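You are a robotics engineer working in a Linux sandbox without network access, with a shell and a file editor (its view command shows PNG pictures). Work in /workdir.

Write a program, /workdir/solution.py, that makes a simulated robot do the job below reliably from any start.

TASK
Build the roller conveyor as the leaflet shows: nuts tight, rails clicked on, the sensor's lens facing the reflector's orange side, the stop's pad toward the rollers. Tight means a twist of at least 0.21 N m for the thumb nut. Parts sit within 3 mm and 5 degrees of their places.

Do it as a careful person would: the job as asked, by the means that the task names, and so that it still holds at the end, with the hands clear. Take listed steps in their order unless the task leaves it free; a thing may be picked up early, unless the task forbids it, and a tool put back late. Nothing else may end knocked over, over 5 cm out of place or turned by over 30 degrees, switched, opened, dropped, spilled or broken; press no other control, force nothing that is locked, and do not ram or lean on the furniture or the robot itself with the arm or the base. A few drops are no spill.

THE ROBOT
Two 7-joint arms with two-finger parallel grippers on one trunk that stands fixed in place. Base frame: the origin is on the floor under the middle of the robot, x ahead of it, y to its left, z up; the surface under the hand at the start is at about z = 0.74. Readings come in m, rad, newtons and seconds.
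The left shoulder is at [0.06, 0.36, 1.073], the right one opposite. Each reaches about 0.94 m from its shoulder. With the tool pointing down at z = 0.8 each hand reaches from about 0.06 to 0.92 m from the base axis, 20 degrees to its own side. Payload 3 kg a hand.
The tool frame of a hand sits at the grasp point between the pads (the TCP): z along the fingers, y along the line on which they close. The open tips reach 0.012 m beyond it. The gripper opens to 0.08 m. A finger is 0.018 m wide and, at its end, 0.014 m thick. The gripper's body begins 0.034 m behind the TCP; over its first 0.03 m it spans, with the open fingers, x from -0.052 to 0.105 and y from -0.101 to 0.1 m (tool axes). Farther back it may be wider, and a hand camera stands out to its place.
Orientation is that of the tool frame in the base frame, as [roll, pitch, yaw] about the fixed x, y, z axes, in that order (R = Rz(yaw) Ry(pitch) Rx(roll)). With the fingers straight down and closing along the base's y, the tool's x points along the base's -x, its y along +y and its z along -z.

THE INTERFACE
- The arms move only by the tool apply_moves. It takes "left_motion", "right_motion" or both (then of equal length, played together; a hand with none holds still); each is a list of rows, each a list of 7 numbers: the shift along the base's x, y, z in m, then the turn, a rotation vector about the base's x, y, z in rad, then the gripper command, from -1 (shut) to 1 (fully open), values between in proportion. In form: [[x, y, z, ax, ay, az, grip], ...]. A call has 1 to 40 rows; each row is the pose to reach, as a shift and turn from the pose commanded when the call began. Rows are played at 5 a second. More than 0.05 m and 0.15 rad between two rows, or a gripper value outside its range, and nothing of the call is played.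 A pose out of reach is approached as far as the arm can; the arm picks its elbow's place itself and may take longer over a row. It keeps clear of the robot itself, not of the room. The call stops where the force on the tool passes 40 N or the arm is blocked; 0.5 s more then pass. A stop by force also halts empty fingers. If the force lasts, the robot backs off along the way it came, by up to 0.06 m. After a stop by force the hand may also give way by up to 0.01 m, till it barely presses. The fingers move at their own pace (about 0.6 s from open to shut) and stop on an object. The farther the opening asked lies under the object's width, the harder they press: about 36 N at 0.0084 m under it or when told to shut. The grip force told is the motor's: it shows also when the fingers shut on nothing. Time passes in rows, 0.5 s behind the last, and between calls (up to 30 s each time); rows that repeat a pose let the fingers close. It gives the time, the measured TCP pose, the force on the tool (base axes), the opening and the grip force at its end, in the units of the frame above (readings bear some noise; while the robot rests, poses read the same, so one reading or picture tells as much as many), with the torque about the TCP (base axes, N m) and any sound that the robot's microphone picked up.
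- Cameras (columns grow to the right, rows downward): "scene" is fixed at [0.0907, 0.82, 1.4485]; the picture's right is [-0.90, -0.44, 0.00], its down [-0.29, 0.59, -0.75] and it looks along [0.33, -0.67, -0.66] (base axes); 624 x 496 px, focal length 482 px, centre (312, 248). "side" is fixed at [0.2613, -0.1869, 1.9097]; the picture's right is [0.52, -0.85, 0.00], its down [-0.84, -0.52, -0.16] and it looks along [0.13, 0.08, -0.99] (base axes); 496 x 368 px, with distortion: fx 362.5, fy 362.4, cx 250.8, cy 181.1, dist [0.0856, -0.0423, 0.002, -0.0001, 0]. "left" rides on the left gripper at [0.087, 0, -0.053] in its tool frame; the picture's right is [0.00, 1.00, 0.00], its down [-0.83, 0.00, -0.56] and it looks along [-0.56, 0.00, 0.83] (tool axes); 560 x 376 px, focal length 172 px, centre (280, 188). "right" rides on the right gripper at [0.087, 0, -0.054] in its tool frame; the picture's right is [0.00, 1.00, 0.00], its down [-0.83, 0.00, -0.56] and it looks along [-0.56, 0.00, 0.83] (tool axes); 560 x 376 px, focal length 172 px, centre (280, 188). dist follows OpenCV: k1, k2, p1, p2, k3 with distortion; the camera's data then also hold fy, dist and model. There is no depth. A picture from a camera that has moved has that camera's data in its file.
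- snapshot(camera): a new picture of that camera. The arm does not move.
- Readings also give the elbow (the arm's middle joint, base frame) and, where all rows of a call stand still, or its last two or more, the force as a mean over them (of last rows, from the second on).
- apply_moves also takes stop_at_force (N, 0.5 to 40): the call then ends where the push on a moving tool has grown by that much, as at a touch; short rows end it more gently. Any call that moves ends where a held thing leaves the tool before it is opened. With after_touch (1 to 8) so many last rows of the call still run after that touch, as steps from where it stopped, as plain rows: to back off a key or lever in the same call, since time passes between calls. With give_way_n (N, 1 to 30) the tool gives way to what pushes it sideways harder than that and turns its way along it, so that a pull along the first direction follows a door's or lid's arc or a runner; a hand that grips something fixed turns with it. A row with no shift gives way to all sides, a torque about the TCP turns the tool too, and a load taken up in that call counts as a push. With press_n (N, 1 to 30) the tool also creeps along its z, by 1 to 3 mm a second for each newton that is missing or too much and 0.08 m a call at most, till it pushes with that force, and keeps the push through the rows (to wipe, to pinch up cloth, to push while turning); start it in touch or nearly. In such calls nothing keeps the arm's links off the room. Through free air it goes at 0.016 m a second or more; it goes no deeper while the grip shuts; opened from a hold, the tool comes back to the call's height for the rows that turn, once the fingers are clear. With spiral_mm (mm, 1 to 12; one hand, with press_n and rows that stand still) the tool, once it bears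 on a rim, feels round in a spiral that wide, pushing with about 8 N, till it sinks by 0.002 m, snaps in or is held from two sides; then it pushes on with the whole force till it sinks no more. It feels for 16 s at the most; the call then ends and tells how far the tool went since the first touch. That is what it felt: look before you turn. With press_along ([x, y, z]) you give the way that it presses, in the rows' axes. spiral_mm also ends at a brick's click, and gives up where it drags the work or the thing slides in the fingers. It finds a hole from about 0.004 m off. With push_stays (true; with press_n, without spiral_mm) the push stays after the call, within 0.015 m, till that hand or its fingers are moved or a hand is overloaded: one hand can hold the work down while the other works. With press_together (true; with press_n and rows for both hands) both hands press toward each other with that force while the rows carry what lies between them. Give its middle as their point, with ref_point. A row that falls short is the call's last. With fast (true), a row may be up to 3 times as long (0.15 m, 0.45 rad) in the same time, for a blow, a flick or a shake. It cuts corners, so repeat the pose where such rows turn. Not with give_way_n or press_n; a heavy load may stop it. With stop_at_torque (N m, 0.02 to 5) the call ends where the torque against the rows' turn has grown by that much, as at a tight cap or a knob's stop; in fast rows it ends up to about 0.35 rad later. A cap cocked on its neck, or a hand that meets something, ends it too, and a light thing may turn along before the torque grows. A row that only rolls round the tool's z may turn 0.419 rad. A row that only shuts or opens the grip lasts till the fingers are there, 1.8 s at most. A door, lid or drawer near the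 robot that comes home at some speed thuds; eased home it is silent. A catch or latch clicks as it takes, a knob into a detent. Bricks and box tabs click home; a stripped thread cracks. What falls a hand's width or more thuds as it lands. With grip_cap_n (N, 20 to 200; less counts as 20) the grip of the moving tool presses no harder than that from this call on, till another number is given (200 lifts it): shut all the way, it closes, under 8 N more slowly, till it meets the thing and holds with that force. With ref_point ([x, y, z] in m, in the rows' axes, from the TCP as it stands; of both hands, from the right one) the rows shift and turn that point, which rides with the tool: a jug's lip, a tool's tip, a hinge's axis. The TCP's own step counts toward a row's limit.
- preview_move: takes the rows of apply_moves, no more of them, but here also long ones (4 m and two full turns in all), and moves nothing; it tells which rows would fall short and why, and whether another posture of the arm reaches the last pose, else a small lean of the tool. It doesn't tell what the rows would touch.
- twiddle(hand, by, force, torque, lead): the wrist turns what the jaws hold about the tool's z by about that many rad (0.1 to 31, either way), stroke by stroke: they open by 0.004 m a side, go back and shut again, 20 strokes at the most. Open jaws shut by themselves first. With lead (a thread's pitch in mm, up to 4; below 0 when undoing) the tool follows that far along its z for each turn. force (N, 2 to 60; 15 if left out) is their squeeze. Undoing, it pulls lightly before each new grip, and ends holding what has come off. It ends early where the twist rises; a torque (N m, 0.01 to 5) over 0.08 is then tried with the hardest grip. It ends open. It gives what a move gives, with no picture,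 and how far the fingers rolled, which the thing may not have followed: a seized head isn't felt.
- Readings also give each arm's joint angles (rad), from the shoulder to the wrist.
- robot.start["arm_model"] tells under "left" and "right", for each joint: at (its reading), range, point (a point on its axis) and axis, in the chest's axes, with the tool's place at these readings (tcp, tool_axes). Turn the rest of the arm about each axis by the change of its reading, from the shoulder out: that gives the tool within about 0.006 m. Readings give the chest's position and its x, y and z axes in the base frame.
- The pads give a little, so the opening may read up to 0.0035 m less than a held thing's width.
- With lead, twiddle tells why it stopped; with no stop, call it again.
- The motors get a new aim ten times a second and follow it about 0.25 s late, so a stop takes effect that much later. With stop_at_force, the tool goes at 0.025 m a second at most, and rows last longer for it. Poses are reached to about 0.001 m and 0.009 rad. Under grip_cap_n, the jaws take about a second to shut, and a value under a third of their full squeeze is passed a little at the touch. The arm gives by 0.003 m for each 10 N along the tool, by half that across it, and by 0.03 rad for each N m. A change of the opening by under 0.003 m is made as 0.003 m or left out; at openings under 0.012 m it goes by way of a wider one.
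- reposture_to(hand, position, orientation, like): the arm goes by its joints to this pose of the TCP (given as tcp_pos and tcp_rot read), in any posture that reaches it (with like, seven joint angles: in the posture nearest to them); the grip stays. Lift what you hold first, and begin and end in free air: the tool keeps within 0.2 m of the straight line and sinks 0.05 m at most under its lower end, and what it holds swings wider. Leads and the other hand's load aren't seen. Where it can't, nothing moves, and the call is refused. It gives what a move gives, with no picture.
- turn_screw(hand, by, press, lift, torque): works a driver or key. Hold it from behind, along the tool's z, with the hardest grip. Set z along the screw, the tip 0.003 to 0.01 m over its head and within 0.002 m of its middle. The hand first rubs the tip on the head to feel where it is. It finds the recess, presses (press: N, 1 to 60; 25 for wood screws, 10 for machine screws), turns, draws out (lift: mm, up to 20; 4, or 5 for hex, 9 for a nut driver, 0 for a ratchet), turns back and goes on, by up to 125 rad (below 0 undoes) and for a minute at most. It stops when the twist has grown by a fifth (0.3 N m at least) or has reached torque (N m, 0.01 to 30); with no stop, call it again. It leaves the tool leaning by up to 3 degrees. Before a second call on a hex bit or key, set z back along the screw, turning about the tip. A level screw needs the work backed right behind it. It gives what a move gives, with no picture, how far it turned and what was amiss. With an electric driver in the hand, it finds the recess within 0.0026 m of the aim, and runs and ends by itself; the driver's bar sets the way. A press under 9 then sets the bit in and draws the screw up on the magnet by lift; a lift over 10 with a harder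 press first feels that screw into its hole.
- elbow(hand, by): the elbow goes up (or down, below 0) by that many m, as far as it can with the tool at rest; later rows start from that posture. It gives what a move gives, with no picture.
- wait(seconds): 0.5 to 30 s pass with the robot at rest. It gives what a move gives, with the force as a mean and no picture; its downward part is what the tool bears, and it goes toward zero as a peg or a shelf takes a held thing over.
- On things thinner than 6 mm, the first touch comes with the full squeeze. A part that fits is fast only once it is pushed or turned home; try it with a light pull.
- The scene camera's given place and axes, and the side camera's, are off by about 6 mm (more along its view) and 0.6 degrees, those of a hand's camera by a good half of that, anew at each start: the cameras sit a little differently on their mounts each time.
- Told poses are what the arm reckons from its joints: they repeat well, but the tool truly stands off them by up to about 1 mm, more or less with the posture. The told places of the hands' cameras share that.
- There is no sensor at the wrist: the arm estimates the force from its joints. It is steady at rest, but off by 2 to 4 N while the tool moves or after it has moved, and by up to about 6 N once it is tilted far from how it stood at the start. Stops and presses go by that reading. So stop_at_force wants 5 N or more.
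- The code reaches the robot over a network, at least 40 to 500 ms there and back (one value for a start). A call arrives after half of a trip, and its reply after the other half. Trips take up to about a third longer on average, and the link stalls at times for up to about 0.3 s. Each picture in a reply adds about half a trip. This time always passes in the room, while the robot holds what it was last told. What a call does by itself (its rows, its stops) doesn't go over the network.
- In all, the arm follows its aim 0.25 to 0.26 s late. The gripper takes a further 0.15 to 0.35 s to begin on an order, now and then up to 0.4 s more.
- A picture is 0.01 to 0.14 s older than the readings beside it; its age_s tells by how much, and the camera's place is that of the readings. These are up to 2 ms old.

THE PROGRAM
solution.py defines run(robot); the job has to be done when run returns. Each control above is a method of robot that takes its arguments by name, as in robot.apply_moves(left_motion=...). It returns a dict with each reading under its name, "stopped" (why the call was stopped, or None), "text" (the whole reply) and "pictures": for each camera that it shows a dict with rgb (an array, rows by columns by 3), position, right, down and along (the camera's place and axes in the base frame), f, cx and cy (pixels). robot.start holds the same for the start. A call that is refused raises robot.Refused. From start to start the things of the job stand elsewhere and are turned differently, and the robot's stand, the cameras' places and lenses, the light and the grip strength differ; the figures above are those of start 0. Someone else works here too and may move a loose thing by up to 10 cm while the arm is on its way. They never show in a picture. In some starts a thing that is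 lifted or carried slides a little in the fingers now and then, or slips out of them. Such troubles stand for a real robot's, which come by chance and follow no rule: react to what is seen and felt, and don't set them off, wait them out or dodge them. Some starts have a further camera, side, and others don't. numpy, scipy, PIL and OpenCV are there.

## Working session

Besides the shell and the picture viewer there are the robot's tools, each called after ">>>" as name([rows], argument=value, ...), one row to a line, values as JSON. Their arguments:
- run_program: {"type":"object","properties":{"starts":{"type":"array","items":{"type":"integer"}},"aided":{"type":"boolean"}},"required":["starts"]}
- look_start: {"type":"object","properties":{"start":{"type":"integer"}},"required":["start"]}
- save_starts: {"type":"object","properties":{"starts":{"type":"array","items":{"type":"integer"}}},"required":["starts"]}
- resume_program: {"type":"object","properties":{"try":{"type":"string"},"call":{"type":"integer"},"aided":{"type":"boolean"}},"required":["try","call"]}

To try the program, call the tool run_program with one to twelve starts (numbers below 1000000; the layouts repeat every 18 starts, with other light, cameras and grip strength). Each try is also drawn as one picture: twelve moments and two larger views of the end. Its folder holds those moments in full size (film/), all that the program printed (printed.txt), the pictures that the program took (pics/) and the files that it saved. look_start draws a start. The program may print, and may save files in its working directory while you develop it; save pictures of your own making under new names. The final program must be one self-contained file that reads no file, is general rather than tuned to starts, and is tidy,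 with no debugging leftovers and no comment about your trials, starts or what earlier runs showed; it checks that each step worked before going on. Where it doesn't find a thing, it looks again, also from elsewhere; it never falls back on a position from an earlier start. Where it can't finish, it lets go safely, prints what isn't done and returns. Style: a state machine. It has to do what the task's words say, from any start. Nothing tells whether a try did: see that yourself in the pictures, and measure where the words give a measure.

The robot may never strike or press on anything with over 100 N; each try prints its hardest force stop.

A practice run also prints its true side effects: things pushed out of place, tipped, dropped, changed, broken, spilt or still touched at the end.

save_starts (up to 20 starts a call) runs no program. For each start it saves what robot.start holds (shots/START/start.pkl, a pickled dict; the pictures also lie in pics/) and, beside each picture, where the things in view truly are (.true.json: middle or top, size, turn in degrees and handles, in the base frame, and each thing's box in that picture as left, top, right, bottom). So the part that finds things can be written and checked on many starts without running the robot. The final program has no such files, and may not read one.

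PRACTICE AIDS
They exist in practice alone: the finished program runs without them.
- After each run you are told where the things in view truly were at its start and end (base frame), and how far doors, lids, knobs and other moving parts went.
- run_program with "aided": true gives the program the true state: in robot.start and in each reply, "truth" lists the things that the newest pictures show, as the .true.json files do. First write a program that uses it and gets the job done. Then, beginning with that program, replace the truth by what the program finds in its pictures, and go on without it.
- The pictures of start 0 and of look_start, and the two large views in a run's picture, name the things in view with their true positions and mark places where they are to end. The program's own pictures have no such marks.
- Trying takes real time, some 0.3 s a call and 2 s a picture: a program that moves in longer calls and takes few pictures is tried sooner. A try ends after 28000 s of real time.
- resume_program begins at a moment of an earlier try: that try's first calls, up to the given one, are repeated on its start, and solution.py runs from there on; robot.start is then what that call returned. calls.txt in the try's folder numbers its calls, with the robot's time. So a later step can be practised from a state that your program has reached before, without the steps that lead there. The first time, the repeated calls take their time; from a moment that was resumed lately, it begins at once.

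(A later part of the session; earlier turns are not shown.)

```bash
cd /workdir && cat src/40_view.py src/45_plate.py src/50_fit.py
```

```text
# ---------------------------------------------------------------- pictures

def told_camera(picture):
    pose = shift(*np.multiply(picture["position"], 1000))
    pose[:3, :3] = np.transpose([picture["right"], picture["down"], picture["along"]])
    return pose


class View:
    """One picture of a hand camera, placed in the bench frame."""

    def __init__(self, picture, tool, opening, bench, mount):
        self.rgb = np.asarray(picture["rgb"], np.uint8)
        self.focal = picture["f"]
        self.centre = np.array([picture["cx"], picture["cy"]]) - 0.5
        self.told, self.told_tool, self.opening = told_camera(picture), tool, round(opening)
        self.place(bench, mount)

    def place(self, bench, mount):
        """bench: the bench frame as the arm reckons it; mount: the camera against its told pose."""
        self.pose = inv(bench) @ self.told @ mount
        self.tool = inv(bench) @ self.told_tool
        self.eye = place_of(self.pose)
        self.open = np.zeros(self.rgb.shape[:2], np.float32)
        self.open[2:-2, 2:-2] = 1
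        own = Boxes.join([fingers(self.opening).grown(0.5), Block(20, 101, (-60, -33)).boxes]).moved(self.tool)
        for corners in own.corners():
            cv2.fillConvexPoly(self.open, cv2.convexHull(self.project(corners).round().astype(np.int32)), 0)
        self.open = cv2.erode(self.open, np.ones((3, 3)))

    def depth(self, points):
        return (points - self.eye) @ self.pose[:3, 2]

    def project(self, points):
        local = (points - self.eye) @ self.pose[:3, :3]
        return self.centre + self.focal * local[..., :2] / np.maximum(local[..., 2:], 1.0)

    def rays(self, pixels):
        local = (pixels - self.centre) / self.focal
        return unit(local @ self.pose[:3, :2].T + self.pose[:3, 2])

    def resect(self, places, pixels):
        """The misfit in pixels and the pose of a plane whose given places show at these pixels."""
        lens = np.array([[self.focal, 0, self.centre[0]], [0, self.focal, self.centre[1]], [0, 0, 1]])
        _, spin, place = cv2.solvePnP(places, pixels, lens, None)
        pose = self.pose @ shift(*place.ravel()) @ turn(spin)
        return np.median(norm(self.project(apply(pose, places)) - pixels)), pose

    def shows(self, points):
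        return (sample(self.open, self.project(points)) > 0.9) & (self.depth(points) > 15)

    def watches(self, place, others):
        """Whether the place is near and in plain sight."""
        return norm(place - self.eye) < 290 and self.shows(place[None])[0] and not others.hide(place[None], self.eye)[0]

    def grey(self):
        return self.rgb.astype(np.float32).mean(2)

    def white(self):
        """What a grey as bright as the table top looks like; it takes out exposure and colour cast."""
        spots = level_grid(*TABLE_TOP, TABLE, 8).reshape(-1, 3)
        colours = sample(self.rgb, self.project(spots[self.shows(spots) & (norm(spots - self.eye) < 450)])) + 2.0
        redness, blueness = np.log(colours[:, ::2] / colours[:, 1:2]).T
        brown = (abs(redness - 0.24) < 0.15) & (abs(blueness + 0.3) < 0.18) & (redness - blueness > 0.33)
        return np.float32((np.median(colours[brown], 0) if brown.sum() > 20 else (125, 100, 75)) * TABLE_TO_GREY)

    def colours(self):
        """For each colour of the kit, how well each pixel matches it, from 0 to 1."""
        logs = np.log((cv2.GaussianBlur(self.rgb.astype(np.float32), (0, 0), 0.7) + 2) / self.white)
        light, red, blue = logs.max(2), logs[..., 0] - logs[..., 1], logs[..., 2] - logs[..., 1]
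        tint = np.hypot(red, blue)
        white = ramp(light, -0.55, -0.3) * ramp(tint, 0.28, 0.18)
        specks = cv2.blur(cv2.morphologyEx(np.exp(logs[..., 1]), cv2.MORPH_BLACKHAT, np.ones((7, 7))), (9, 9))
        return {
            "blue": ramp(blue - red, 0.3, 0.7),
            "yellow": ramp(blue, -0.6, -0.95) * ramp(red, 0.55, 0.42),
            "red": ramp(red, 0.42, 0.62) * ramp(blue, -0.65, -0.4),
            "orange": ramp(red, 0.38, 0.52) * ramp(blue, -0.4, -0.65),
            "black": ramp(light, -0.35, -0.6) * ramp(tint, 0.36, 0.2),
            "dark": ramp(light, -0.3, -0.6),
            "white": white,
            "plain": white * ramp(specks, 0.07, 0.025),
            "table": ramp(np.hypot(red - 0.22, blue + 0.26), 0.2, 0.1),
            "gleam": ramp(tint, 0.36, 0.22) * ramp(light, -0.9, -0.6),
            "metal": ramp(tint, 0.7, 0.5) * ramp(light, -0.9, -0.5),
        }

    def slopes(self):
        """The picture's slopes to the right and downward, in brightness and in two stressed tints."""
        mix = np.float32([[1 / 3, 1 / 3, 1 / 3], [1.5, -1.5, 0], [0.75, 0.75, -1.5]])
        image = cv2.GaussianBlur(cv2.transform(self.rgb / self.white, mix), (0, 0), 0.6)
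        return [cv2.Sobel(image, cv2.CV_32F, 1 - k, k) / 8 for k in (0, 1)]

    def sharpness(self, pixels, across):
        """How clearly the picture changes at these pixels in the given direction alone."""
        right, down = (sample(slope, pixels) for slope in self.slopes)
        x, y = across[..., :1], across[..., 1:]
        return np.maximum(norm(right * x + down * y) - 1.3 * norm(right * y - down * x), 0)


def ramp(values, none, full):
    return np.clip((values - none) / (full - none), 0, 1)


def sample(image, pixels):
    """The image's values at these pixels; zero outside it."""
    maps = np.clip(pixels, -9, 9999).astype(np.float32).reshape(len(pixels), -1, 2) if len(pixels) else None
    shape = pixels.shape[:-1] + image.shape[2:]
    return np.zeros(shape) if maps is None else cv2.remap(image, maps, None, cv2.INTER_LINEAR).reshape(shape)


# ---------------------------------------------------------------- the plate's hole grid

def dark_dots(view, grid, farthest):
    """The middles of small dark spots on a plane that is given as a grid of points 1 mm apart."""
    image = cv2.GaussianBlur(sample(view.grey, view.project(grid)), (0, 0), 0.7)
    filled = cv2.morphologyEx(image, cv2.MORPH_CLOSE, cv2.getStructuringElement(cv2.MORPH_ELLIPSE, (9, 9)))
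    depth = cv2.GaussianBlur((filled - image) / (filled + 8), (0, 0), 1.4)
    usable = cv2.erode(np.uint8(view.shows(grid) & (norm(grid - view.eye) < farthest)), np.ones((11, 11)),
                       borderValue=0)
    i, j = np.nonzero((depth == ndimage.maximum_filter(depth, 9)) & (depth > 0.05) & (usable > 0))
    points = grid[i, j]
    for di, dj in ((1, 0), (0, 1)):
        before, after = depth[i - di, j - dj], depth[i + di, j + dj]
        part = 0.5 * (before - after) / (before + after - 2 * depth[i, j] - 1e-9)
        points = points + part[:, None] * (grid[di, dj] - grid[0, 0])
    return points


def grid_members(points):
    """The points that have neighbours one pitch away at right angles, and four times the grid's angle."""
    pairs = cKDTree(points).query_pairs(PITCH * 1.13, output_type="ndarray")
    pairs = pairs[norm(points[pairs[:, 0]] - points[pairs[:, 1]]) > PITCH * 0.88]
    steps = points[pairs[:, 0]] - points[pairs[:, 1]]
    votes = np.zeros(len(points), complex)
    for ends in pairs.T:
        np.add.at(votes, ends, np.exp(4j * np.arctan2(steps[:, 1], steps[:, 0])))
    return points[abs(votes) > 2.5], votes[abs(votes) > 2.5]


def locate_plate(views):
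    """The plate's rough pose, as the place of its size that holds the most grid holes; or None."""
    grid = level_grid((200, -550), (1000, 550), 0, 1.0)
    found = [grid_members(dark_dots(view, grid, 480)) for view in views]
    points, votes = (np.concatenate(column) for column in zip(*found))
    if len(points) < 80:
        return None
    likely = np.linspace(-np.pi, np.pi, 180)
    yaw = likely[np.exp(20 * np.cos(np.angle(votes) - likely[:, None])).sum(1).argmax()] / 4
    points = points[np.cos(np.angle(votes) - 4 * yaw) > 0.95]
    frame = flat(*np.median(points, 0), yaw)
    grid = apply(frame, level_grid((-400, -500), (400, 500), 0, 1.0))
    tally = sum(view.shows(grid) & (norm(grid - view.eye) < 480) for view in views) * -0.25 / PITCH ** 2
    local = apply(inv(frame), points)
    tally += np.histogram2d(local[:, 0], local[:, 1], tally.shape, ((-400, 400), (-500, 500)))[0]
    size = np.int32(PLATE_HOLES[::-1] * PITCH)
    merit = 2 * cv2.boxFilter(tally, -1, size, normalize=False) - cv2.boxFilter(tally, -1, size + 50, normalize=False)
    return flat(*grid[np.unravel_index(merit.argmax(), merit.shape)], yaw) if merit.max() > 30 else None


def number_holes(view):
    """Pixels of the plate's holes and their places on the grid, right up to whole pitches; or None."""
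    points = dark_dots(view, level_grid((-150, -235), (150, 235), 0, 1.0), 330)
    members = grid_members(points)[0][:, :2]
    if len(members) < 40:
        return None
    phases = np.exp(2j * np.pi * members / PITCH)
    agreement = ((norm(members[:, None] - members) < 40) @ phases * phases.conj()).real.sum(1)
    seed = members[(agreement - norm(members) / 20).argmax()]
    mapping = np.array([[1, 0, -seed[0]], [0, 1, -seed[1]], [0, 0, PITCH]])
    for radius, slack in ((30, 0.25), (50, 0.12), (80, 0.12), (130, 0.1), (200, 0.1), (500, 0.08), (500, 0.07)):
        places = cv2.perspectiveTransform(points[None, :, :2], mapping)[0]
        good = (norm(points[:, :2] - seed) < radius) & (norm(places - places.round()) < slack)
        mapping = cv2.findHomography(points[good, :2], places[good].round())[0] if good.sum() > 8 else None
        if mapping is None:
            return None
    return view.project(points[good]), np.c_[places[good].round() * PITCH, np.zeros(good.sum())]


def calibrate(views, bench):
    """The bench frame and the camera's mount that fit the holes in all these views; or None."""
    found = [(view, *holes) for view in views if (holes := number_holes(view)) and len(holes[0]) > 50]
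    if len(found) < 4:
        return None
    # Each view tells where its camera stands up to whole pitches; one mount offset suits them all.
    offsets = np.array(list(itertools.product(np.arange(-14, 14.1, 0.7), np.arange(-14, 14.1, 0.7), range(-22, 23))))
    shifts = np.array([apply(view.pose, offsets) - apply(inv(view.resect(places, pixels)[1]), view.eye)
                       for view, pixels, places in found])
    phases = np.exp(2j * np.pi * shifts[..., :2] / PITCH).mean(0)
    best = (abs(phases).sum(1) - shifts[..., 2].var(0) / 12 - (norm(offsets) / 80) ** 2).argmax()
    origin = np.angle(phases[best]) / (2 * np.pi) * PITCH
    for (_, _, places), moved in zip(found, shifts[:, best]):
        places[:, :2] += np.round((moved[:2] - origin) / PITCH) * PITCH
    # The plate's middle is where its outline takes in the most holes and the fewest places without one.
    holes = np.concatenate([places for _, _, places in found])
    lattice = level_grid((-16 * PITCH, -22 * PITCH), (16 * PITCH, 22 * PITCH), 0, PITCH).reshape(-1, 3)
    watched = sum(view.shows(lattice) & (norm(lattice - view.eye) < 280) for view, _, _ in found)
    middles = (np.array(list(itertools.product(range(-5, 6), repeat=2))) + (PLATE_HOLES - 1) % 2 / 2) * PITCH
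    inside = (abs(np.r_[holes, lattice][:, :2] - middles[:, None]) < PLATE_HOLES * PITCH / 2).all(2)
    merit = inside @ np.r_[np.ones(len(holes)), -0.3 * watched]
    if np.diff(np.sort(merit))[-1] < 4:
        return None
    middle = np.r_[middles[merit.argmax()], 0]

    def misfit(values):
        errors = [values[9:11] * 2000]
        for view, pixels, places in found:
            camera = inv(bench @ nudged(np.eye(4), values[6:])) @ view.told @ nudged(np.eye(4), values[:6])
            local = apply(inv(camera), places - middle)
            errors.append((view.centre + view.focal * local[:, :2] / local[:, 2:] - pixels).ravel())
        return np.concatenate(errors)

    first = np.r_[offsets[best], 0, 0, 0, origin + middle[:2], shifts[:, best, 2].mean(), 0, 0, 0]
    fitted = least_squares(misfit, first, loss="soft_l1", f_scale=0.3, x_scale="jac")
    if np.median(abs(fitted.fun)) > 0.5:
        return None
    return bench @ nudged(np.eye(4), fitted.x[6:]), nudged(np.eye(4), fitted.x[:6])


# ---------------------------------------------------------------- fitting a shape to pictures

class Outline:
    """The points on a shape's edges that one view shows, and what the picture holds across them."""

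    def __init__(self, solids, pose, view, others):
        eye = apply(inv(pose), view.eye)
        edges = [solid.edges(eye) for solid in solids]
        counts = [len(rows) for rows in edges]
        colour = np.repeat([solid.colour for solid in solids], counts)
        point, along, one, two = np.concatenate(edges).transpose(1, 0, 2)
        facing = np.array([((eye - point) * face).sum(1) > 0 for face in (one, two)])
        placed, outward, own = apply(pose, point), one + two, boxes_of(solids)
        # Edges are judged in groups: either end, either side of the main solid, either side of the rest.
        side = (outward @ np.cross(eye, EX) > 0) + np.where(np.arange(len(point)) < len(edges[0]), 2, 4)
        group = np.where(abs(along[:, 0]) > 0.7, side, point[:, 0] > 0)
        keep = np.flatnonzero(facing.any(0) & view.shows(placed))
        for face, other in ((one, two), (two, one)):
            probe = point[keep] + 0.3 * face[keep] - 0.1 * other[keep]
            keep = keep[~(abs((probe - own.middles[:, None]) @ own.axes) < own.halves[:, None]).all(2).any(0)]
        keep = keep[~own.hide(point[keep] + 0.2 * outward[keep], eye) & ~others.grown(-1).hide(placed[keep], view.eye)]
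        self.view, self.points, self.colour = view, placed[keep], colour[keep]
        self.pixels = view.project(self.points)
        along, outward = (view.project(self.points + 0.1 * way[keep] @ pose[:3, :3].T) - self.pixels
                          for way in (along, outward))
        self.across = unit(along[:, ::-1] * (1, -1))
        self.across *= np.where((self.across * outward).sum(1) < 0, -1, 1)[:, None]
        self.bounding, self.group = ~facing.all(0)[keep], group[keep]
        self.weight = np.where(self.bounding, 1, 0.4) * np.minimum(10 * norm(along), 1.5)
        self.scale = view.focal / view.depth(self.points)
        # The flanks of a shiny drum mirror the ground, so it may look that much slimmer.
        self.flank = np.repeat([solid.flank for solid in solids], counts)[keep] * self.scale * (self.group > 1)

    def evidence(self, offsets):
        """Edge strength at these offsets (pixels) across the outline, and its worth given the colour inside."""
        across = self.across[:, None]
        pixels = self.pixels[:, None] + offsets[..., None] * across
        strength = self.view.sharpness(pixels, across)
        worth = strength / (strength + 0.015)
        for name in set(self.colour) - {"metal"}:
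            mine = (self.colour == name) & self.bounding
            if name == "gleam":
                mine &= self.scale.max() < 2
                pace = (across * self.scale[:, None, None])[mine]
                inside, outside = (np.mean([self.view.sharpness(pixels[mine] + k * pace, across[mine]) for k in ks], 0)
                                   for ks in (np.arange(-13, -2.9, 1.25), np.arange(1, 6.1, 1.25)))
                worth[mine] *= (inside / (inside + outside + 0.005)) ** 2 * 1.5
            else:
                inside, outside = (sample(self.view.colours[name], (pixels + k * across)[mine]) for k in (-2, 2.5))
                worth[mine] *= (0.05 + 0.95 * inside) * (1 - (0.15 if name == "white" else 0.5) * outside)
        return strength, worth

    def matches(self, reach):
        """For each point, the offsets of the picture's edges within reach (mm) and their worth."""
        count = int(min(reach * self.scale.max(), 24)) + 3
        offsets = np.arange(-count, count + 1.0)
        strength, worth = self.evidence(offsets)
        before, here, after = strength[:, :-2], strength[:, 1:-1], strength[:, 2:]
        peak = (here > before) & (here >= after)
        exact = offsets[1:-1] + np.where(peak, 0.5 * (before - after) / (before + after - 2 * here - 1e-9), 0)
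        worth = worth[:, 1:-1] * peak * here / (ndimage.maximum_filter1d(here, 7) + 1e-9)
        return np.c_[exact, exact + self.flank[:, None]], np.c_[worth, worth * (self.flank[:, None] > 0) * 0.9]


class HoleMarks:
    """The holes of a sieve that one view shows; each counts as a level and an upright piece of edge."""

    def __init__(self, sieve, pose, view, others):
        holes = apply(pose, sieve.holes)
        dots = dark_dots(view, apply(pose, sieve.face), 330)
        distance, nearest = cKDTree(holes).query(dots)
        keep = (distance < 4.5) & (unit(view.eye - dots) @ pose[:3, 2] > 0.45)
        keep[keep] = ~others.grown(2).hide(dots[keep] + 6 * unit(view.eye - dots[keep]), view.eye)
        self.view, self.points = view, np.tile(holes[nearest[keep]], (2, 1))
        self.pixels = view.project(self.points)
        self.across = np.repeat(np.eye(2), keep.sum(), 0)
        self.offsets = ((np.tile(view.project(dots[keep]), (2, 1)) - self.pixels) * self.across).sum(1)
        self.weight, self.group = np.ones(len(self.points)), np.full(len(self.points), 6)
        self.scale = view.focal / view.depth(self.points)

    def matches(self, reach):
        return self.offsets[:, None], np.ones((len(self.offsets), 1))


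def leverage_of(line, origin):
    """How far each of the points moves across its edge for each unit of a nudge."""
    moves = [np.broadcast_to(way, line.points.shape) for way in np.eye(3)]
    moves += [np.cross(way, line.points - origin) for way in np.eye(3)]
    return np.transpose([((line.view.project(line.points + 1e-4 * move) - line.pixels) * line.across).sum(1) * 1e4
                         for move in moves])


def outlines(solids, pose, views, others):
    return [line for view in views if len((line := Outline(solids, pose, view, others)).points) > 4]


def hole_marks(solids, pose, views, others):
    others = Boxes.join([others, boxes_of(solids).moved(pose)])
    return [HoleMarks(solid, pose, view, others) for solid in solids if isinstance(solid, Sieve) for view in views]


def fit(solids, pose, views, others, leeway, reaches, pivot=np.eye(4)):
    """The pose near the given one whose edges lie best on those of the views.

    leeway: how far it may plausibly be off along and about the axes of the pivot, a frame on the shape (mm, degrees).
    """
    first = pose @ pivot
    restraint = np.kron(np.eye(2), first[:3, :3].T) / (np.array(leeway) * (1, 1, 1, DEG, DEG, DEG))[:, None]
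    restraint = restraint.T @ restraint
    for reach in reaches:
        lines = [(line, leverage_of(line, place_of(pose @ pivot)), *line.matches(2 * reach))
                 for line in outlines(solids, pose, views, others) + hole_marks(solids, pose, views, others)]
        step = np.zeros(6)
        for blur in reach * np.array([1, 0.8, 0.6, 0.5, 0.4]):
            normal, pull = restraint.copy(), -restraint @ gap_between(first, pose @ pivot)
            for line, leverage, offsets, worth in lines:
                width = np.maximum(blur * line.scale, 0.6)
                trust = worth ** 2 * np.exp(-0.5 * ((offsets - (leverage @ step)[:, None]) / width[:, None]) ** 2)
                total = trust.sum(1) + 1e-9
                weighted = leverage.T * line.weight * total / (total + 0.1) / (2 * width ** 2)
                normal += weighted @ leverage
                pull += weighted @ ((trust * offsets).sum(1) / total)
            step = np.linalg.solve(normal, pull)
        pose = nudged(pose @ pivot, step) @ inv(pivot)
    return pose


def hunt(solids, pose, views, others, leeway, pivot=np.eye(4)):
    """Like fit, but rough and over a wider range: an evolutionary search that is not misled by the nearest edge."""
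    lines = outlines(solids, pose, views, others)
    if not lines:
        return pose
    reach, fields = 20, []
    for line in lines:
        offsets, worth = line.matches(2.5 * max(leeway[:3]))
        field = np.zeros((len(offsets), 4 * reach + 1), np.float32)
        rows, columns = np.nonzero(worth * (abs(offsets) < reach - 2))
        field[rows, np.int32((2 * (offsets[rows, columns] + reach)).round())] = worth[rows, columns]
        fields.append(np.max([np.roll(field, k, 1) * np.exp(-k * k / 7) for k in range(-3, 4)], 0))
    field = np.concatenate(fields)
    leverage = np.float32(np.concatenate([leverage_of(line, place_of(pose @ pivot)) for line in lines]))
    weights = np.float32(np.concatenate([np.eye(6)[line.group] * line.weight[:, None] for line in lines]))
    spread_by = (np.array(leeway) * (1, 1, 1, DEG, DEG, DEG))[:, None] * np.kron(np.eye(2), (pose @ pivot)[:3, :3].T)
    chance, kept = np.random.default_rng(len(field)), np.zeros((1, 6))
    for size in (1.0, 0.4, 1.0, 0.3, 0.6, 0.2, 0.08):
        changes = chance.normal(0, size, (500, 6)) * (chance.random((500, 6)) < 0.5)
        changes = changes[changes.any(1)]
        trials = np.r_[kept, chance.choice(kept, len(changes)) + changes]
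        columns = np.clip(np.float32(2 * trials @ spread_by) @ leverage.T + 2 * reach + 0.5, 0, 4 * reach)
        support = field.take(np.int32(columns) + np.arange(0, field.size, field.shape[1])) @ weights + 0.4
        kept = trials[np.argsort(0.02 * (trials ** 2).sum(1) - np.log(support).mean(1))[:30]]
    return nudged(pose @ pivot, kept[0] @ spread_by) @ inv(pivot)


def edge_support(solids, pose, views, others):
    """The share of the shape's visible edges that the views bear out, lengthwise and crosswise ones alike."""
    borne, total = np.full(7, 0.4), np.full(7, 2.0)
    for line in outlines(solids, pose, views, others) + hole_marks(solids, pose, views, others):
        offsets, worth = line.matches(1)
        slack = np.maximum(0.7 * line.scale, 0.8)[:, None]
        borne += np.bincount(line.group, line.weight * (worth * np.exp(-0.5 * (offsets / slack) ** 2)).max(1), 7)
        total += np.bincount(line.group, line.weight, 7)
    return np.exp(np.average(np.log(borne / total), weights=np.sqrt(total - 1.99)))


def colour_support(solids, pose, views, others):
    """How well the views bear out the least convincing of the shape's colours; a hidden one is left in doubt."""
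    own = boxes_of(solids).moved(pose)
    colour = np.repeat([solid.colour for solid in solids], [len(solid.boxes.halves) for solid in solids])
    tally = {name: np.array([12.0, 20.0]) for name in (set(colour) - {"metal"}) or {"metal"}}
    for view in views:
        corners = np.clip(view.project(own.corners().reshape(-1, 3)), 0, view.rgb.shape[1::-1])
        size = np.ptp(corners, axis=0)
        pixels = corners.min(0) + size * level_grid((0.02, 0.02), (1, 1), 0, 0.04).reshape(-1, 3)[:, :2]
        rays = view.rays(pixels + np.array([[[1.5, 0]], [[-0.75, 1.3]], [[-0.75, -1.3]]]))
        entries = np.array([own.entries(view.eye, bundle) for bundle in rays])
        names, distance = colour[entries.argmin(1)], entries.min(1)
        inner = np.flatnonzero(np.isfinite(distance).all(0) & (names == names[0]).all(0))
        inner = inner[np.ptp(distance[:, inner], axis=0) < 5 * distance[0, inner] / view.focal]
        surface = view.eye + rays[0, inner] * distance[0, inner, None]
        seen = inner[view.shows(surface) & ~others.hide(surface, view.eye)]
        for name in tally:
            values = sample(view.colours[name], pixels[seen][names[0, seen] == name])
            tally[name] += np.array([values.sum(), len(values)]) * min(size.prod() / len(pixels), 6)
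    return min(matched / area for matched, area in tally.values())


def streak_support(pose, views, others):
    """How clearly the views show the lengthwise streaks of a shiny roller in this pose."""
    borne, total = 0.2, 0.4
    for view in views:
        side = unit(np.cross(apply(inv(pose), view.eye), EX))
        along, across = np.meshgrid(np.arange(-31.5, 32, 1.5), np.arange(-7.5, 8, 1.5))
        skin = apply(pose, np.stack([along, across, np.sqrt(100 - across ** 2)], -1) @ [EX, side, np.cross(EX, side)])
        hidden = others.hide((skin + 14 * unit(view.eye - skin)).reshape(-1, 3), view.eye).reshape(along.shape)
        shown = (view.shows(skin) & ~hidden).all(0)
        if shown.sum() > 9:
            grey = sample(view.grey, view.project(skin[:, shown])) / view.white.mean()
            streaks, specks = abs(grey[3:] - grey[:-3]).mean(), abs(grey[:, 3:] - grey[:, :-3]).mean()
            # From very near, the roller mirrors the things round it as specks.
            close = norm(view.eye - place_of(pose)) < CLOSE_UP
            borne += shown.mean() * ramp(streaks / (specks + 0.04), 1, 2 if close else 4)
            total += shown.mean()
    return min(1, 1.15 * borne / total)
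```

```bash
cd /workdir && cat src/55_find.py src/60_world.py
```

```text
# ---------------------------------------------------------------- where things may be

class Overhead:
    """Several views laid over each other on one level; near and steep views count most."""

    def __init__(self, views, area, z, step, steepness=8):
        self.grid, self.step = np.float32(level_grid(*area, z, step)), step
        self.views, self.pixels, self.weights = views, [], []
        for view in views:
            distance = norm(self.grid - np.float32(view.eye))
            self.pixels.append(np.float32(view.project(self.grid)))
            shown = (sample(view.open, self.pixels[-1]) > 0.9) & (view.eye[2] > z + 15)
            self.weights.append(np.float32(shown * ((view.eye[2] - z) / distance) ** steepness * (250 / distance) ** 2))
        self.cover = sum(self.weights)

    def mean(self, layers):
        return sum(weight * layer for weight, layer in zip(self.weights, layers)) / (self.cover + 0.002)

    def colour(self, *names):
        return self.mean(sample(sum(view.colours[name] for name in names), pixels)
                         for view, pixels in zip(self.views, self.pixels))

    def greys(self):
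        return (sample(view.grey, pixels) / view.white.mean() for view, pixels in zip(self.views, self.pixels))

    def streaks(self):
        """As complex numbers: how streaked each place is, and twice the streaks' direction."""
        slopes = (cv2.Sobel(grey, -1, 0, 1) + 1j * cv2.Sobel(grey, -1, 1, 0) for grey in self.greys())
        return self.mean(-slope ** 2 / (abs(slope) ** 2 + (0.35 * self.step) ** 2) for slope in slopes)

    def outside(self, boxes, within=0.0):
        """1 where none of the boxes comes within that height of this level, else 0."""
        mask = np.ones(self.grid.shape[:2], np.float32)
        standing = abs(boxes.middles[:, 2] - self.grid[0, 0, 2]) < boxes.spans[:, 2] + within
        for corners in (boxes[standing].corners() - self.grid[0, 0]) / self.step:
            cv2.fillConvexPoly(mask, cv2.convexHull(np.int32(corners[:, 1::-1].round())), 0)
        return mask

    def peaks(self, layer_at, pattern, reach, yaws, least, apart):
        """Where and at which yaw a pattern (a function of complex places) suits a layer: (strength, pose) for each."""
        steps = np.arange(-(reach // self.step), reach // self.step + 1) * self.step
        best, turned = np.zeros((2, *self.grid.shape[:2]), np.float32)
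        for yaw in yaws:
            kernel = np.float32(pattern((steps[:, None] + 1j * steps) * np.exp(-1j * yaw)))
            strength = cv2.filter2D(np.float32(layer_at(yaw)), -1, kernel / kernel[kernel > 0].sum(),
                                    borderType=cv2.BORDER_CONSTANT)
            turned[strength > best] = yaw
            best = np.maximum(best, strength)
        tops = np.nonzero((best == ndimage.maximum_filter(best, int(apart / self.step))) & (best > least))
        return [(best[at], flat(*self.grid[at], turned[at])) for at in zip(*tops)]

    def bars(self, layer_at, length, width, turns, least):
        def pattern(places):
            beyond = np.maximum(abs(places.real) - length / 2, abs(places.imag) - width / 2)
            return 1.4 * ramp(beyond, 1, -1) - 0.4 * ramp(beyond, 8, 6)
        return self.peaks(layer_at, pattern, length / 2 + 10, np.arange(turns) * np.pi / turns, least, 18)


def strongest(found, count):
    return [pose for _, pose in sorted(found, key=lambda pair: -pair[0])[:count]]


def stray_holes(view):
    """The pixels of small dark spots in the view that are not holes of the plate."""
    image = np.log(view.rgb[..., 2] + np.float32(10))
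    depth = cv2.GaussianBlur(image, (0, 0), 3.0) - cv2.GaussianBlur(image, (0, 0), 1.3)
    depth = cv2.resize(depth * view.open, None, fx=3, fy=3, interpolation=cv2.INTER_CUBIC)
    pixels = (np.argwhere((depth == ndimage.maximum_filter(depth, 13)) & (depth > 0.025))[:, ::-1] - 1) / 3
    return pixels[cKDTree(view.project(PLATE.holes)).query(pixels)[0] > 1.3]


def grown_lattice(pixels, seed, steps):
    """Which of the pixels go on with the lattice that has these two steps at the seed, and their numbers in it."""
    mapping = np.linalg.inv(np.r_[np.c_[steps.T, seed], [EZ]])
    for radius, slack in ((1.8, 0.25), (3, 0.2), (5, 0.15), (8, 0.12), (13, 0.12), (24, 0.12)):
        numbers = cv2.perspectiveTransform(pixels[None], mapping)[0]
        good = (norm(numbers) < radius) & (norm(numbers - numbers.round()) < slack)
        good[good] = (norm(numbers[good, None] - numbers[good]) < 1.7).sum(1) > 2
        mapping = cv2.findHomography(pixels[good], numbers[good].round())[0] if good.sum() > 6 else None
        if mapping is None:
            break
    return good, numbers[good].round()


def lattices(view):
    """Patches of holes at the kit's pitch on any plane: for each its pose (z toward the camera) and holes' places."""
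    pixels = stray_holes(view)
    free, tree = np.ones(len(pixels), bool), cKDTree(pixels)
    for k in range(len(pixels) if len(pixels) > 20 else 0):
        steps = pixels[tree.query(pixels[k], 9)[1][1:]] - pixels[k]
        steps = steps[norm(steps[:, None] + steps).min(1) < 0.2 * norm(steps)]
        crossing = np.flatnonzero(abs(unit(steps) @ unit(steps[:1]).T) < 0.85)
        if not free[k] or not len(crossing):
            continue
        good, numbers = grown_lattice(pixels, pixels[k], steps[[0, crossing[0]]])
        if len(numbers) < 18:
            continue
        free &= ~good
        # Seen aslant, a diagonal may have been taken for a side.
        shears = [np.array([[1, a, 0], [b, 1, 0]]) for a, b in ((0, 0), (1, 0), (-1, 0), (0, 1), (0, -1))]
        misfit, pose, places = min(((*view.resect(PITCH * numbers @ shear, pixels[good]), PITCH * numbers @ shear)
                                    for shear in shears), key=lambda found: found[0])
        if misfit < 0.8:
            yield pose, places


def frame_guesses(views, taken):
    """Poses that put the flange's holes on a patch of holes in one view and suit the edges in that view best."""
    flange, poses = SOLIDS["frame"][0], []
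    for view in views:
        for plane, places in lattices(view):
            found = []
            for k, over in itertools.product(range(4), (0, np.pi)):
                attitude = turn(k * np.pi / 2 * EZ) @ turn(over * EX)
                local = apply(inv(attitude), places)
                for offset in local[norm(local).argmin()] - flange.holes:
                    covers = (abs(local - offset - flange.boxes.middles) < flange.boxes.halves + 1).all(1)
                    if covers.mean() > 0.93:
                        pose = plane @ attitude @ shift(*offset)
                        found.append((edge_support(SOLIDS["frame"], pose, [view], taken), pose))
            poses += strongest(found, 2)
    return poses


def bar_guesses(kind, views, area, taken, heights):
    found = []
    for z in heights:
        level = Overhead(views, area, z, 1.5 if kind == "steel roller" else 2.5)
        free = level.outside(taken)
        if kind == "steel roller":
            streaks = level.streaks() * free * (1 - 0.7 * level.colour("table", "blue"))
            found += level.bars(lambda yaw: (streaks * np.exp(-2j * yaw)).real, 76, 17, 24, 0.12)
        else:
            layer = level.colour(SOLIDS[kind][0].colour) * free
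            length, width, turns = {"rail": (299, 14, 120), "nut": (24, 24, 1), "rubber roller": (76, 20, 24)}[kind]
            found += level.bars(lambda yaw: layer, length, width, turns, 0.3)
    return strongest(found, len(heights) * (24 if kind == "steel roller" else 5))


def post_guesses(kind, views, area, taken):
    """Poses that put the post's head where its colour shows in all views at once."""
    head = SOLIDS[kind][0]
    front_colours = {solid.colour for solid in SOLIDS[kind][2:]}
    grids, layers = [], []
    for z in np.arange(TABLE + 9, 70, 10):
        level = Overhead(views, area, z, 3.0, steepness=0)
        own, front = level.colour(head.colour.replace("white", "plain")), level.colour(*front_colours)
        agreed = np.minimum(own + front, np.minimum(3 * own, 1)) ** 4 * (1 + ramp(front, 0, 0.25) * (kind == "reflector"))
        agreed *= level.outside(taken.grown(6)) * ramp(level.cover - np.max(level.weights, 0), 0.2, 1)
        layers.append(cv2.blur(agreed, (4, 4)) - cv2.blur(agreed, (17, 17)) if kind == "reflector"
                      else cv2.GaussianBlur(agreed, (0, 0), 5))
        grids.append(level.grid)
    layers, grids = ndimage.gaussian_filter(np.array(layers), 0.7), np.array(grids)
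    tops = (layers == ndimage.maximum_filter(layers, (5, 11, 11))) & (layers > max(0.1, 0.6 * layers.max()))
    return [flat(*place, yaw) @ attitude @ shift(*-head.boxes.middles[0])
            for place in strongest(list(zip(layers[tops], grids[tops])), 6)
            for attitude in POST_ATTITUDES for yaw in np.arange(12) * np.pi / 6]


def guesses(kind, views, area, taken, heights):
    if kind == "frame":
        return frame_guesses(views, taken)
    if kind in POSTS:
        return post_guesses(kind, views, area, taken)
    return bar_guesses(kind, views, area, taken, heights)


def covered(views, taken, narrowest):
    """The patches of the table top that something other than the taken boxes covers, as points."""
    level = Overhead(views, TABLE_TOP, TABLE, 3.0)
    mask = np.uint8((level.colour("table") < 0.3) & (level.cover > 0.003)) * np.uint8(level.outside(taken, 100))
    for how, size in ((cv2.MORPH_OPEN, narrowest), (cv2.MORPH_CLOSE, 30)):
        mask = cv2.morphologyEx(mask, how, np.ones((size // 3 | 1,) * 2, np.uint8))
    count, labels = cv2.connectedComponents(mask)
    patches = [level.grid[labels == label] for label in range(1, count)]
    return sorted((patch for patch in patches if len(patch) > 350), key=len, reverse=True)


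def leaflet_at(x, y, yaw, half_width):
    return Block((-2, 120), half_width, (0, 310)).boxes.moved(flat(x, y, TABLE, yaw) @ turn(LEAFLET_LEAN * EY))


def find_leaflet(views):
    """The leaning leaflet as an obstacle: the largest covered patch beyond the plate; or None."""
    patches = covered(views, Block((-400, 135), 700, 50).boxes, 45)
    if not patches or np.ptp(patches[0][:, 1]) < 300:
        return None
    x, y = patches[0][:, :2].T
    columns = np.unique(y[abs(y - np.median(y)) < 130])
    slope, offset = theilslopes([x[y == column].min() for column in columns], columns)[:2]
    foot = y[x - offset - slope * y < 25]
    middle = (foot.min() + foot.max()) / 2
    return leaflet_at(offset + slope * middle, middle, -np.arctan(slope), np.ptp(foot) / 2 + 6)


def find_clutter(views, taken):
    """Boxes round whatever else lies on the table, strip by strip."""
    strips = [strip for patch in covered(views, taken, 6)
              for strip in np.array_split(patch[patch[:, 1].argsort(), :2], np.ptp(patch[:, 1]) // 20 + 1)]
    return boxes_of(Block(*zip(strip.min(0) - 3, strip.max(0) + 3), (TABLE, TABLE + CLUTTER_HEIGHT)) for strip in strips)


# ---------------------------------------------------------------- what is known of the bench

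HULLS = {kind: boxes_of(solids) for kind, solids in SOLIDS.items()}
STOCK = {"frame": 2, "rail": 2, "rubber roller": 2, "sensor": 1, "stop": 1, "nut": 2, "steel roller": 6, "reflector": 1}
LEEWAY = {"frame": (5, 5, 2.5, 2, 1, 3), "rail": (6, 3, 4, 1, 1.5, 1.5), "nut": (4, 4, 4, 18, 18, 0.01)} | {
    kind: (9, 4, 1, 0.01, 2, 6) for kind in ROLLERS} | {kind: (5, 5, 5, 12, 12, 16) for kind in POSTS}
STANDING_LEEWAY = {"nut": (4, 4, 4, 2, 2, 0.01)} | {kind: (5, 5, 5, 0.5, 0.5, 20) for kind in POSTS}
GRASP_LEEWAY, SLIDE_LEEWAY = (0.8, 0.5, 0.6, 0.3, 0.8, 0.3), (4, 0.3, 5, 0.1, 6, 0.1)
LOW_HEIGHTS, ALL_HEIGHTS = (-1, 9), (-1, 9, 33, 56)
PLAUSIBLE, CONVINCING, CLEAR = 0.19, 0.27, 0.35


class Part:
    def __init__(self, kind, pose, merit=1.0):
        self.kind, self.pose, self.merit = kind, pose, merit

    @property
    def convincing(self):
        return self.merit > CONVINCING

    @property
    def middle(self):
        return apply(self.pose, SOLIDS[self.kind][0].boxes.middles[0])

    @property
    def boxes(self):
        return HULLS[self.kind].moved(self.pose)

    def doubles(self, other):
        """Whether the two are likely one and the same thing, taken to be at different heights."""
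        beside = other.body.moved(shift(z=self.middle[2] - other.middle[2]))
        return (self.kind == other.kind and self.body.clearance(beside) < -5
                and (self.kind == "nut" or abs(self.pose[:3, 0] @ other.pose[:3, 0]) > 0.9))

    @property
    def tumbled(self):
        return self.kind not in ROLLERS and tilt_of(self.pose) > 25 * DEG

    @property
    def body(self):
        """The main solid, without what may be stuck into other things."""
        return SOLIDS[self.kind][0].boxes.moved(self.pose)


def nearest_views(views, place, count):
    showing = [view for view in views if view.shows(place[None])[0]]
    return sorted(showing, key=lambda view: norm((view.eye - place) * (1.5, 1.5, 1)))[:count]


def merit_of(kind, pose, views, others):
    """How convincingly the views show such a part in this pose."""
    solids = SOLIDS[kind]
    merit = edge_support(solids, pose, views, others) * np.sqrt(colour_support(solids, pose, views, others))
    if kind == "steel roller":
        return merit * streak_support(pose, views, others)
    # The plate's holes and edges lend some support to any frame that is supposed to lie over it.
    return merit - 0.15 * (kind == "frame")


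def match(kind, pose, views, others, doubt):
    """The merit and pose of the best match near a guess; doubt scales how far off the guess may be."""
    standing = kind in STANDING_LEEWAY and abs(pose[2, 2]) > 0.985
    leeway = np.multiply((STANDING_LEEWAY if standing else LEEWAY)[kind], doubt)
    reaches = {"frame": (2, 1)}.get(kind, np.geomspace(7 * doubt, 1.2, 3))
    if kind in LYING:
        pose, leeway, reaches = hunt(SOLIDS[kind], pose, views, others, leeway), leeway / 2, (1,)
    pose = fit(SOLIDS[kind], pose, views, others, leeway, reaches)
    return merit_of(kind, pose, views, others), pose


def examine(kind, pose, views, others, doubt):
    """Like match, in the nearest views; in full doubt it also tries whether the part has tumbled."""
    def worth(merit, pose):
        return merit * (1.12 if pose[2, 2] > 0.997 else 1)

    views = nearest_views(views, Part(kind, pose).middle, 5)
    merit, pose = match(kind, pose, views, others, doubt)
    if doubt < 1 or kind not in TUMBLES or merit < PLAUSIBLE / 2:
        return merit, pose
    level = pose if kind == "rail" else shift(*place_of(pose))
    found = [(merit, pose)] + [match(kind, level @ tumble, views, others, 1.0) for tumble in TUMBLES[kind]]
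    found += [match(kind, pose, views, others, 0.6) for pose in strongest(found, 4)]
    merit, pose = max(found, key=lambda pair: worth(*pair))
    if kind == "rail":
        pose = max(pose, pose @ turn(np.pi * EX), key=lambda way: worth(edge_support(RAIL_MARKS, way, views, others), way))
    return merit, pose


def examine_held(kind, held, view):
    """How a part sits in the tool frame: about as it was taken, unless a slide explains the picture much better."""
    solids, pose, pivot = SOLIDS[kind], view.tool @ held, inv(held)
    stayed, slid = (fit(solids, guess, [view], NOTHING, GRASP_LEEWAY, (1.5, 1, 0.7), pivot)
                    for guess in (pose, hunt(solids, pose, [view], NOTHING, SLIDE_LEEWAY, pivot)))
    matt = [solid for solid in solids if solid.colour != "metal"] or solids
    better = edge_support(matt, slid, [view], NOTHING) > 1.4 * edge_support(matt, stayed, [view], NOTHING)
    return inv(view.tool) @ (slid if better else stayed)


def settled(kind, pose, ground):
    """The ways in which a lying part comes to rest near this pose: on its body alone, or on its pins too."""
    found, level = [], flat(*place_of(pose), heading_of(pose))
    half, radius, slopes = SOLIDS[kind][0].boxes.spans[:, 0].max(), -HULLS[kind].lowest(), np.linspace(-0.4, 0.4, 161)
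    for length in {half, HULLS[kind].corners()[..., 0].max()}:
        along = np.linspace(1 - length, length - 1, int(length))
        tops = ground.tops(apply(level, along[:, None] * EX + 10 * EZ)) + np.where(abs(along) < half, radius, 2.5)
        heights = (tops - slopes[:, None] * along).max(1)
        best = (heights + abs(slopes)).argmin()
        lying = shift(z=heights[best] - pose[2, 3]) @ level @ turn(-np.arctan(slopes[best]) * EY)
        found += [lying] * all(abs(lying - other).max() > 0.05 for other in found)
    return found


def rests(kind, pose, others, slack):
    """Whether a part in this pose neither hovers nor sinks into anything."""
    part = Part(kind, pose)
    return min(part.body.clearance(others), part.boxes.lowest() - TABLE, -part.boxes.clearance(others)) > -slack


class World:
    """The parts that have been seen, the jobs that they serve, and what else stands about."""

    def __init__(self):
        self.parts, self.doubts, self.mirages, self.jobs = [], [], [], leaflet_jobs()
        self.daring = 0.0
        # Until the leaflet has been found, all the room behind the plate is left to it.
        self.leaflet, self.clutter = leaflet_at(150, 0, 0, 330), NOTHING

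    @property
    def loose(self):
        return [part for part in self.parts if all(job.part is not part for job in self.jobs)]

    def known(self, *but):
        return Boxes.join([FIXTURES, self.leaflet] + [part.boxes for part in self.parts if part not in but])

    def obstacles(self, *but):
        return Boxes.join([self.known(*but).grown(-self.daring), self.clutter.grown(-6 * self.daring), TABLE_SLAB])

    def add(self, part):
        self.parts.append(part)
        for job in self.jobs:
            if job.part is None and job.takes(part):
                job.part = part

    def forget(self, part):
        self.parts = [other for other in self.parts if other is not part]
        for job in self.jobs:
            if job.part is part:
                job.part = None

    def missing(self, kind):
        return STOCK[kind] - min(STOCK[kind], sum(part.kind == kind for part in self.parts))

    def sighting(self, part, views, doubt):
        """The part as these views show it near its last known pose."""
        merit, pose = examine(part.kind, part.pose, views, self.known(part), doubt)
        return Part(part.kind, pose, merit)

    def candidates(self, kind, views, area, heights):
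        others = self.known()
        ground = Boxes.join([others, TABLE_SLAB])
        poses, found = guesses(kind, views, area, others, heights), []
        for doubts in ((1.0, 0.4) if kind in ROLLERS else (1.0,), (1.0,), (0.4,)):
            if kind in LYING:
                poses = [lying for pose in poses
                         for lying in (settled(kind, pose, ground) if tilt_of(pose) < 30 * DEG else [pose])]
            found += [examine(kind, pose, views, others, doubt)
                      for pose in poses if rests(kind, pose, ground, 16) for doubt in doubts]
            poses = strongest([pair for pair in found if rests(kind, pair[1], ground, 6)], 3 + 4 * self.missing(kind))
        return sorted((pair for pair in found if rests(kind, pair[1], ground, 3)), key=lambda pair: -pair[0])

    def is_new(self, part):
        """Whether a find is neither at odds with a known part nor one that has proved false from nearer."""
        return (part.body.clearance(self.known()) > -3 and not any(map(part.doubles, self.parts))
                and not any(part.doubles(old) and part.merit < old.merit + 0.1 for old in self.mirages))

    def find_missing(self, views, area, heights, strays=()):
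        """Adds the parts that are missing, and any clear find of the stray kinds; weak finds stay in doubt."""
        for kind in [kind for kind in STOCK if self.missing(kind) or kind in strays]:
            for merit, pose in self.candidates(kind, views, area, heights):
                part = Part(kind, pose, merit)
                wanted = merit > PLAUSIBLE if self.missing(kind) else kind in strays and merit > CLEAR
                if wanted and self.is_new(part):
                    self.add(part)
                    self.doubts += [part] * (not part.convincing)

    def review(self, sought, views):
        """Takes in what close views show of a sought part; parts round it that they do not bear out come into doubt."""
        reach = 130 + np.ptp(sought.boxes.corners(), axis=(0, 1)).max() / 2
        area = np.clip([sought.middle[:2] - reach, sought.middle[:2] + reach], *TABLE_TOP)
        self.forget(sought)
        faint = [part for part in self.loose if sum(view.watches(part.middle, self.known(part)) for view in views) > 1
                 and self.sighting(part, views, 0.3).merit < PLAUSIBLE]
        seen = self.sighting(sought, views, 1.0)
        possible = any(job.takes(seen) for job in self.jobs if job.part is None) or (
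            self.is_new(seen) and rests(seen.kind, seen.pose, Boxes.join([self.known(), TABLE_SLAB]), 3))
        if possible and seen.convincing:
            self.add(seen)
        self.find_missing(views, area, ALL_HEIGHTS, {part.kind for part in self.loose} & {*ROLLERS})
        if possible and seen.merit > PLAUSIBLE and self.missing(seen.kind) and not any(map(seen.doubles, self.parts)):
            self.add(seen)
        if seen not in self.parts and not sought.convincing:
            self.mirages.append(sought)
        self.doubts += faint
```

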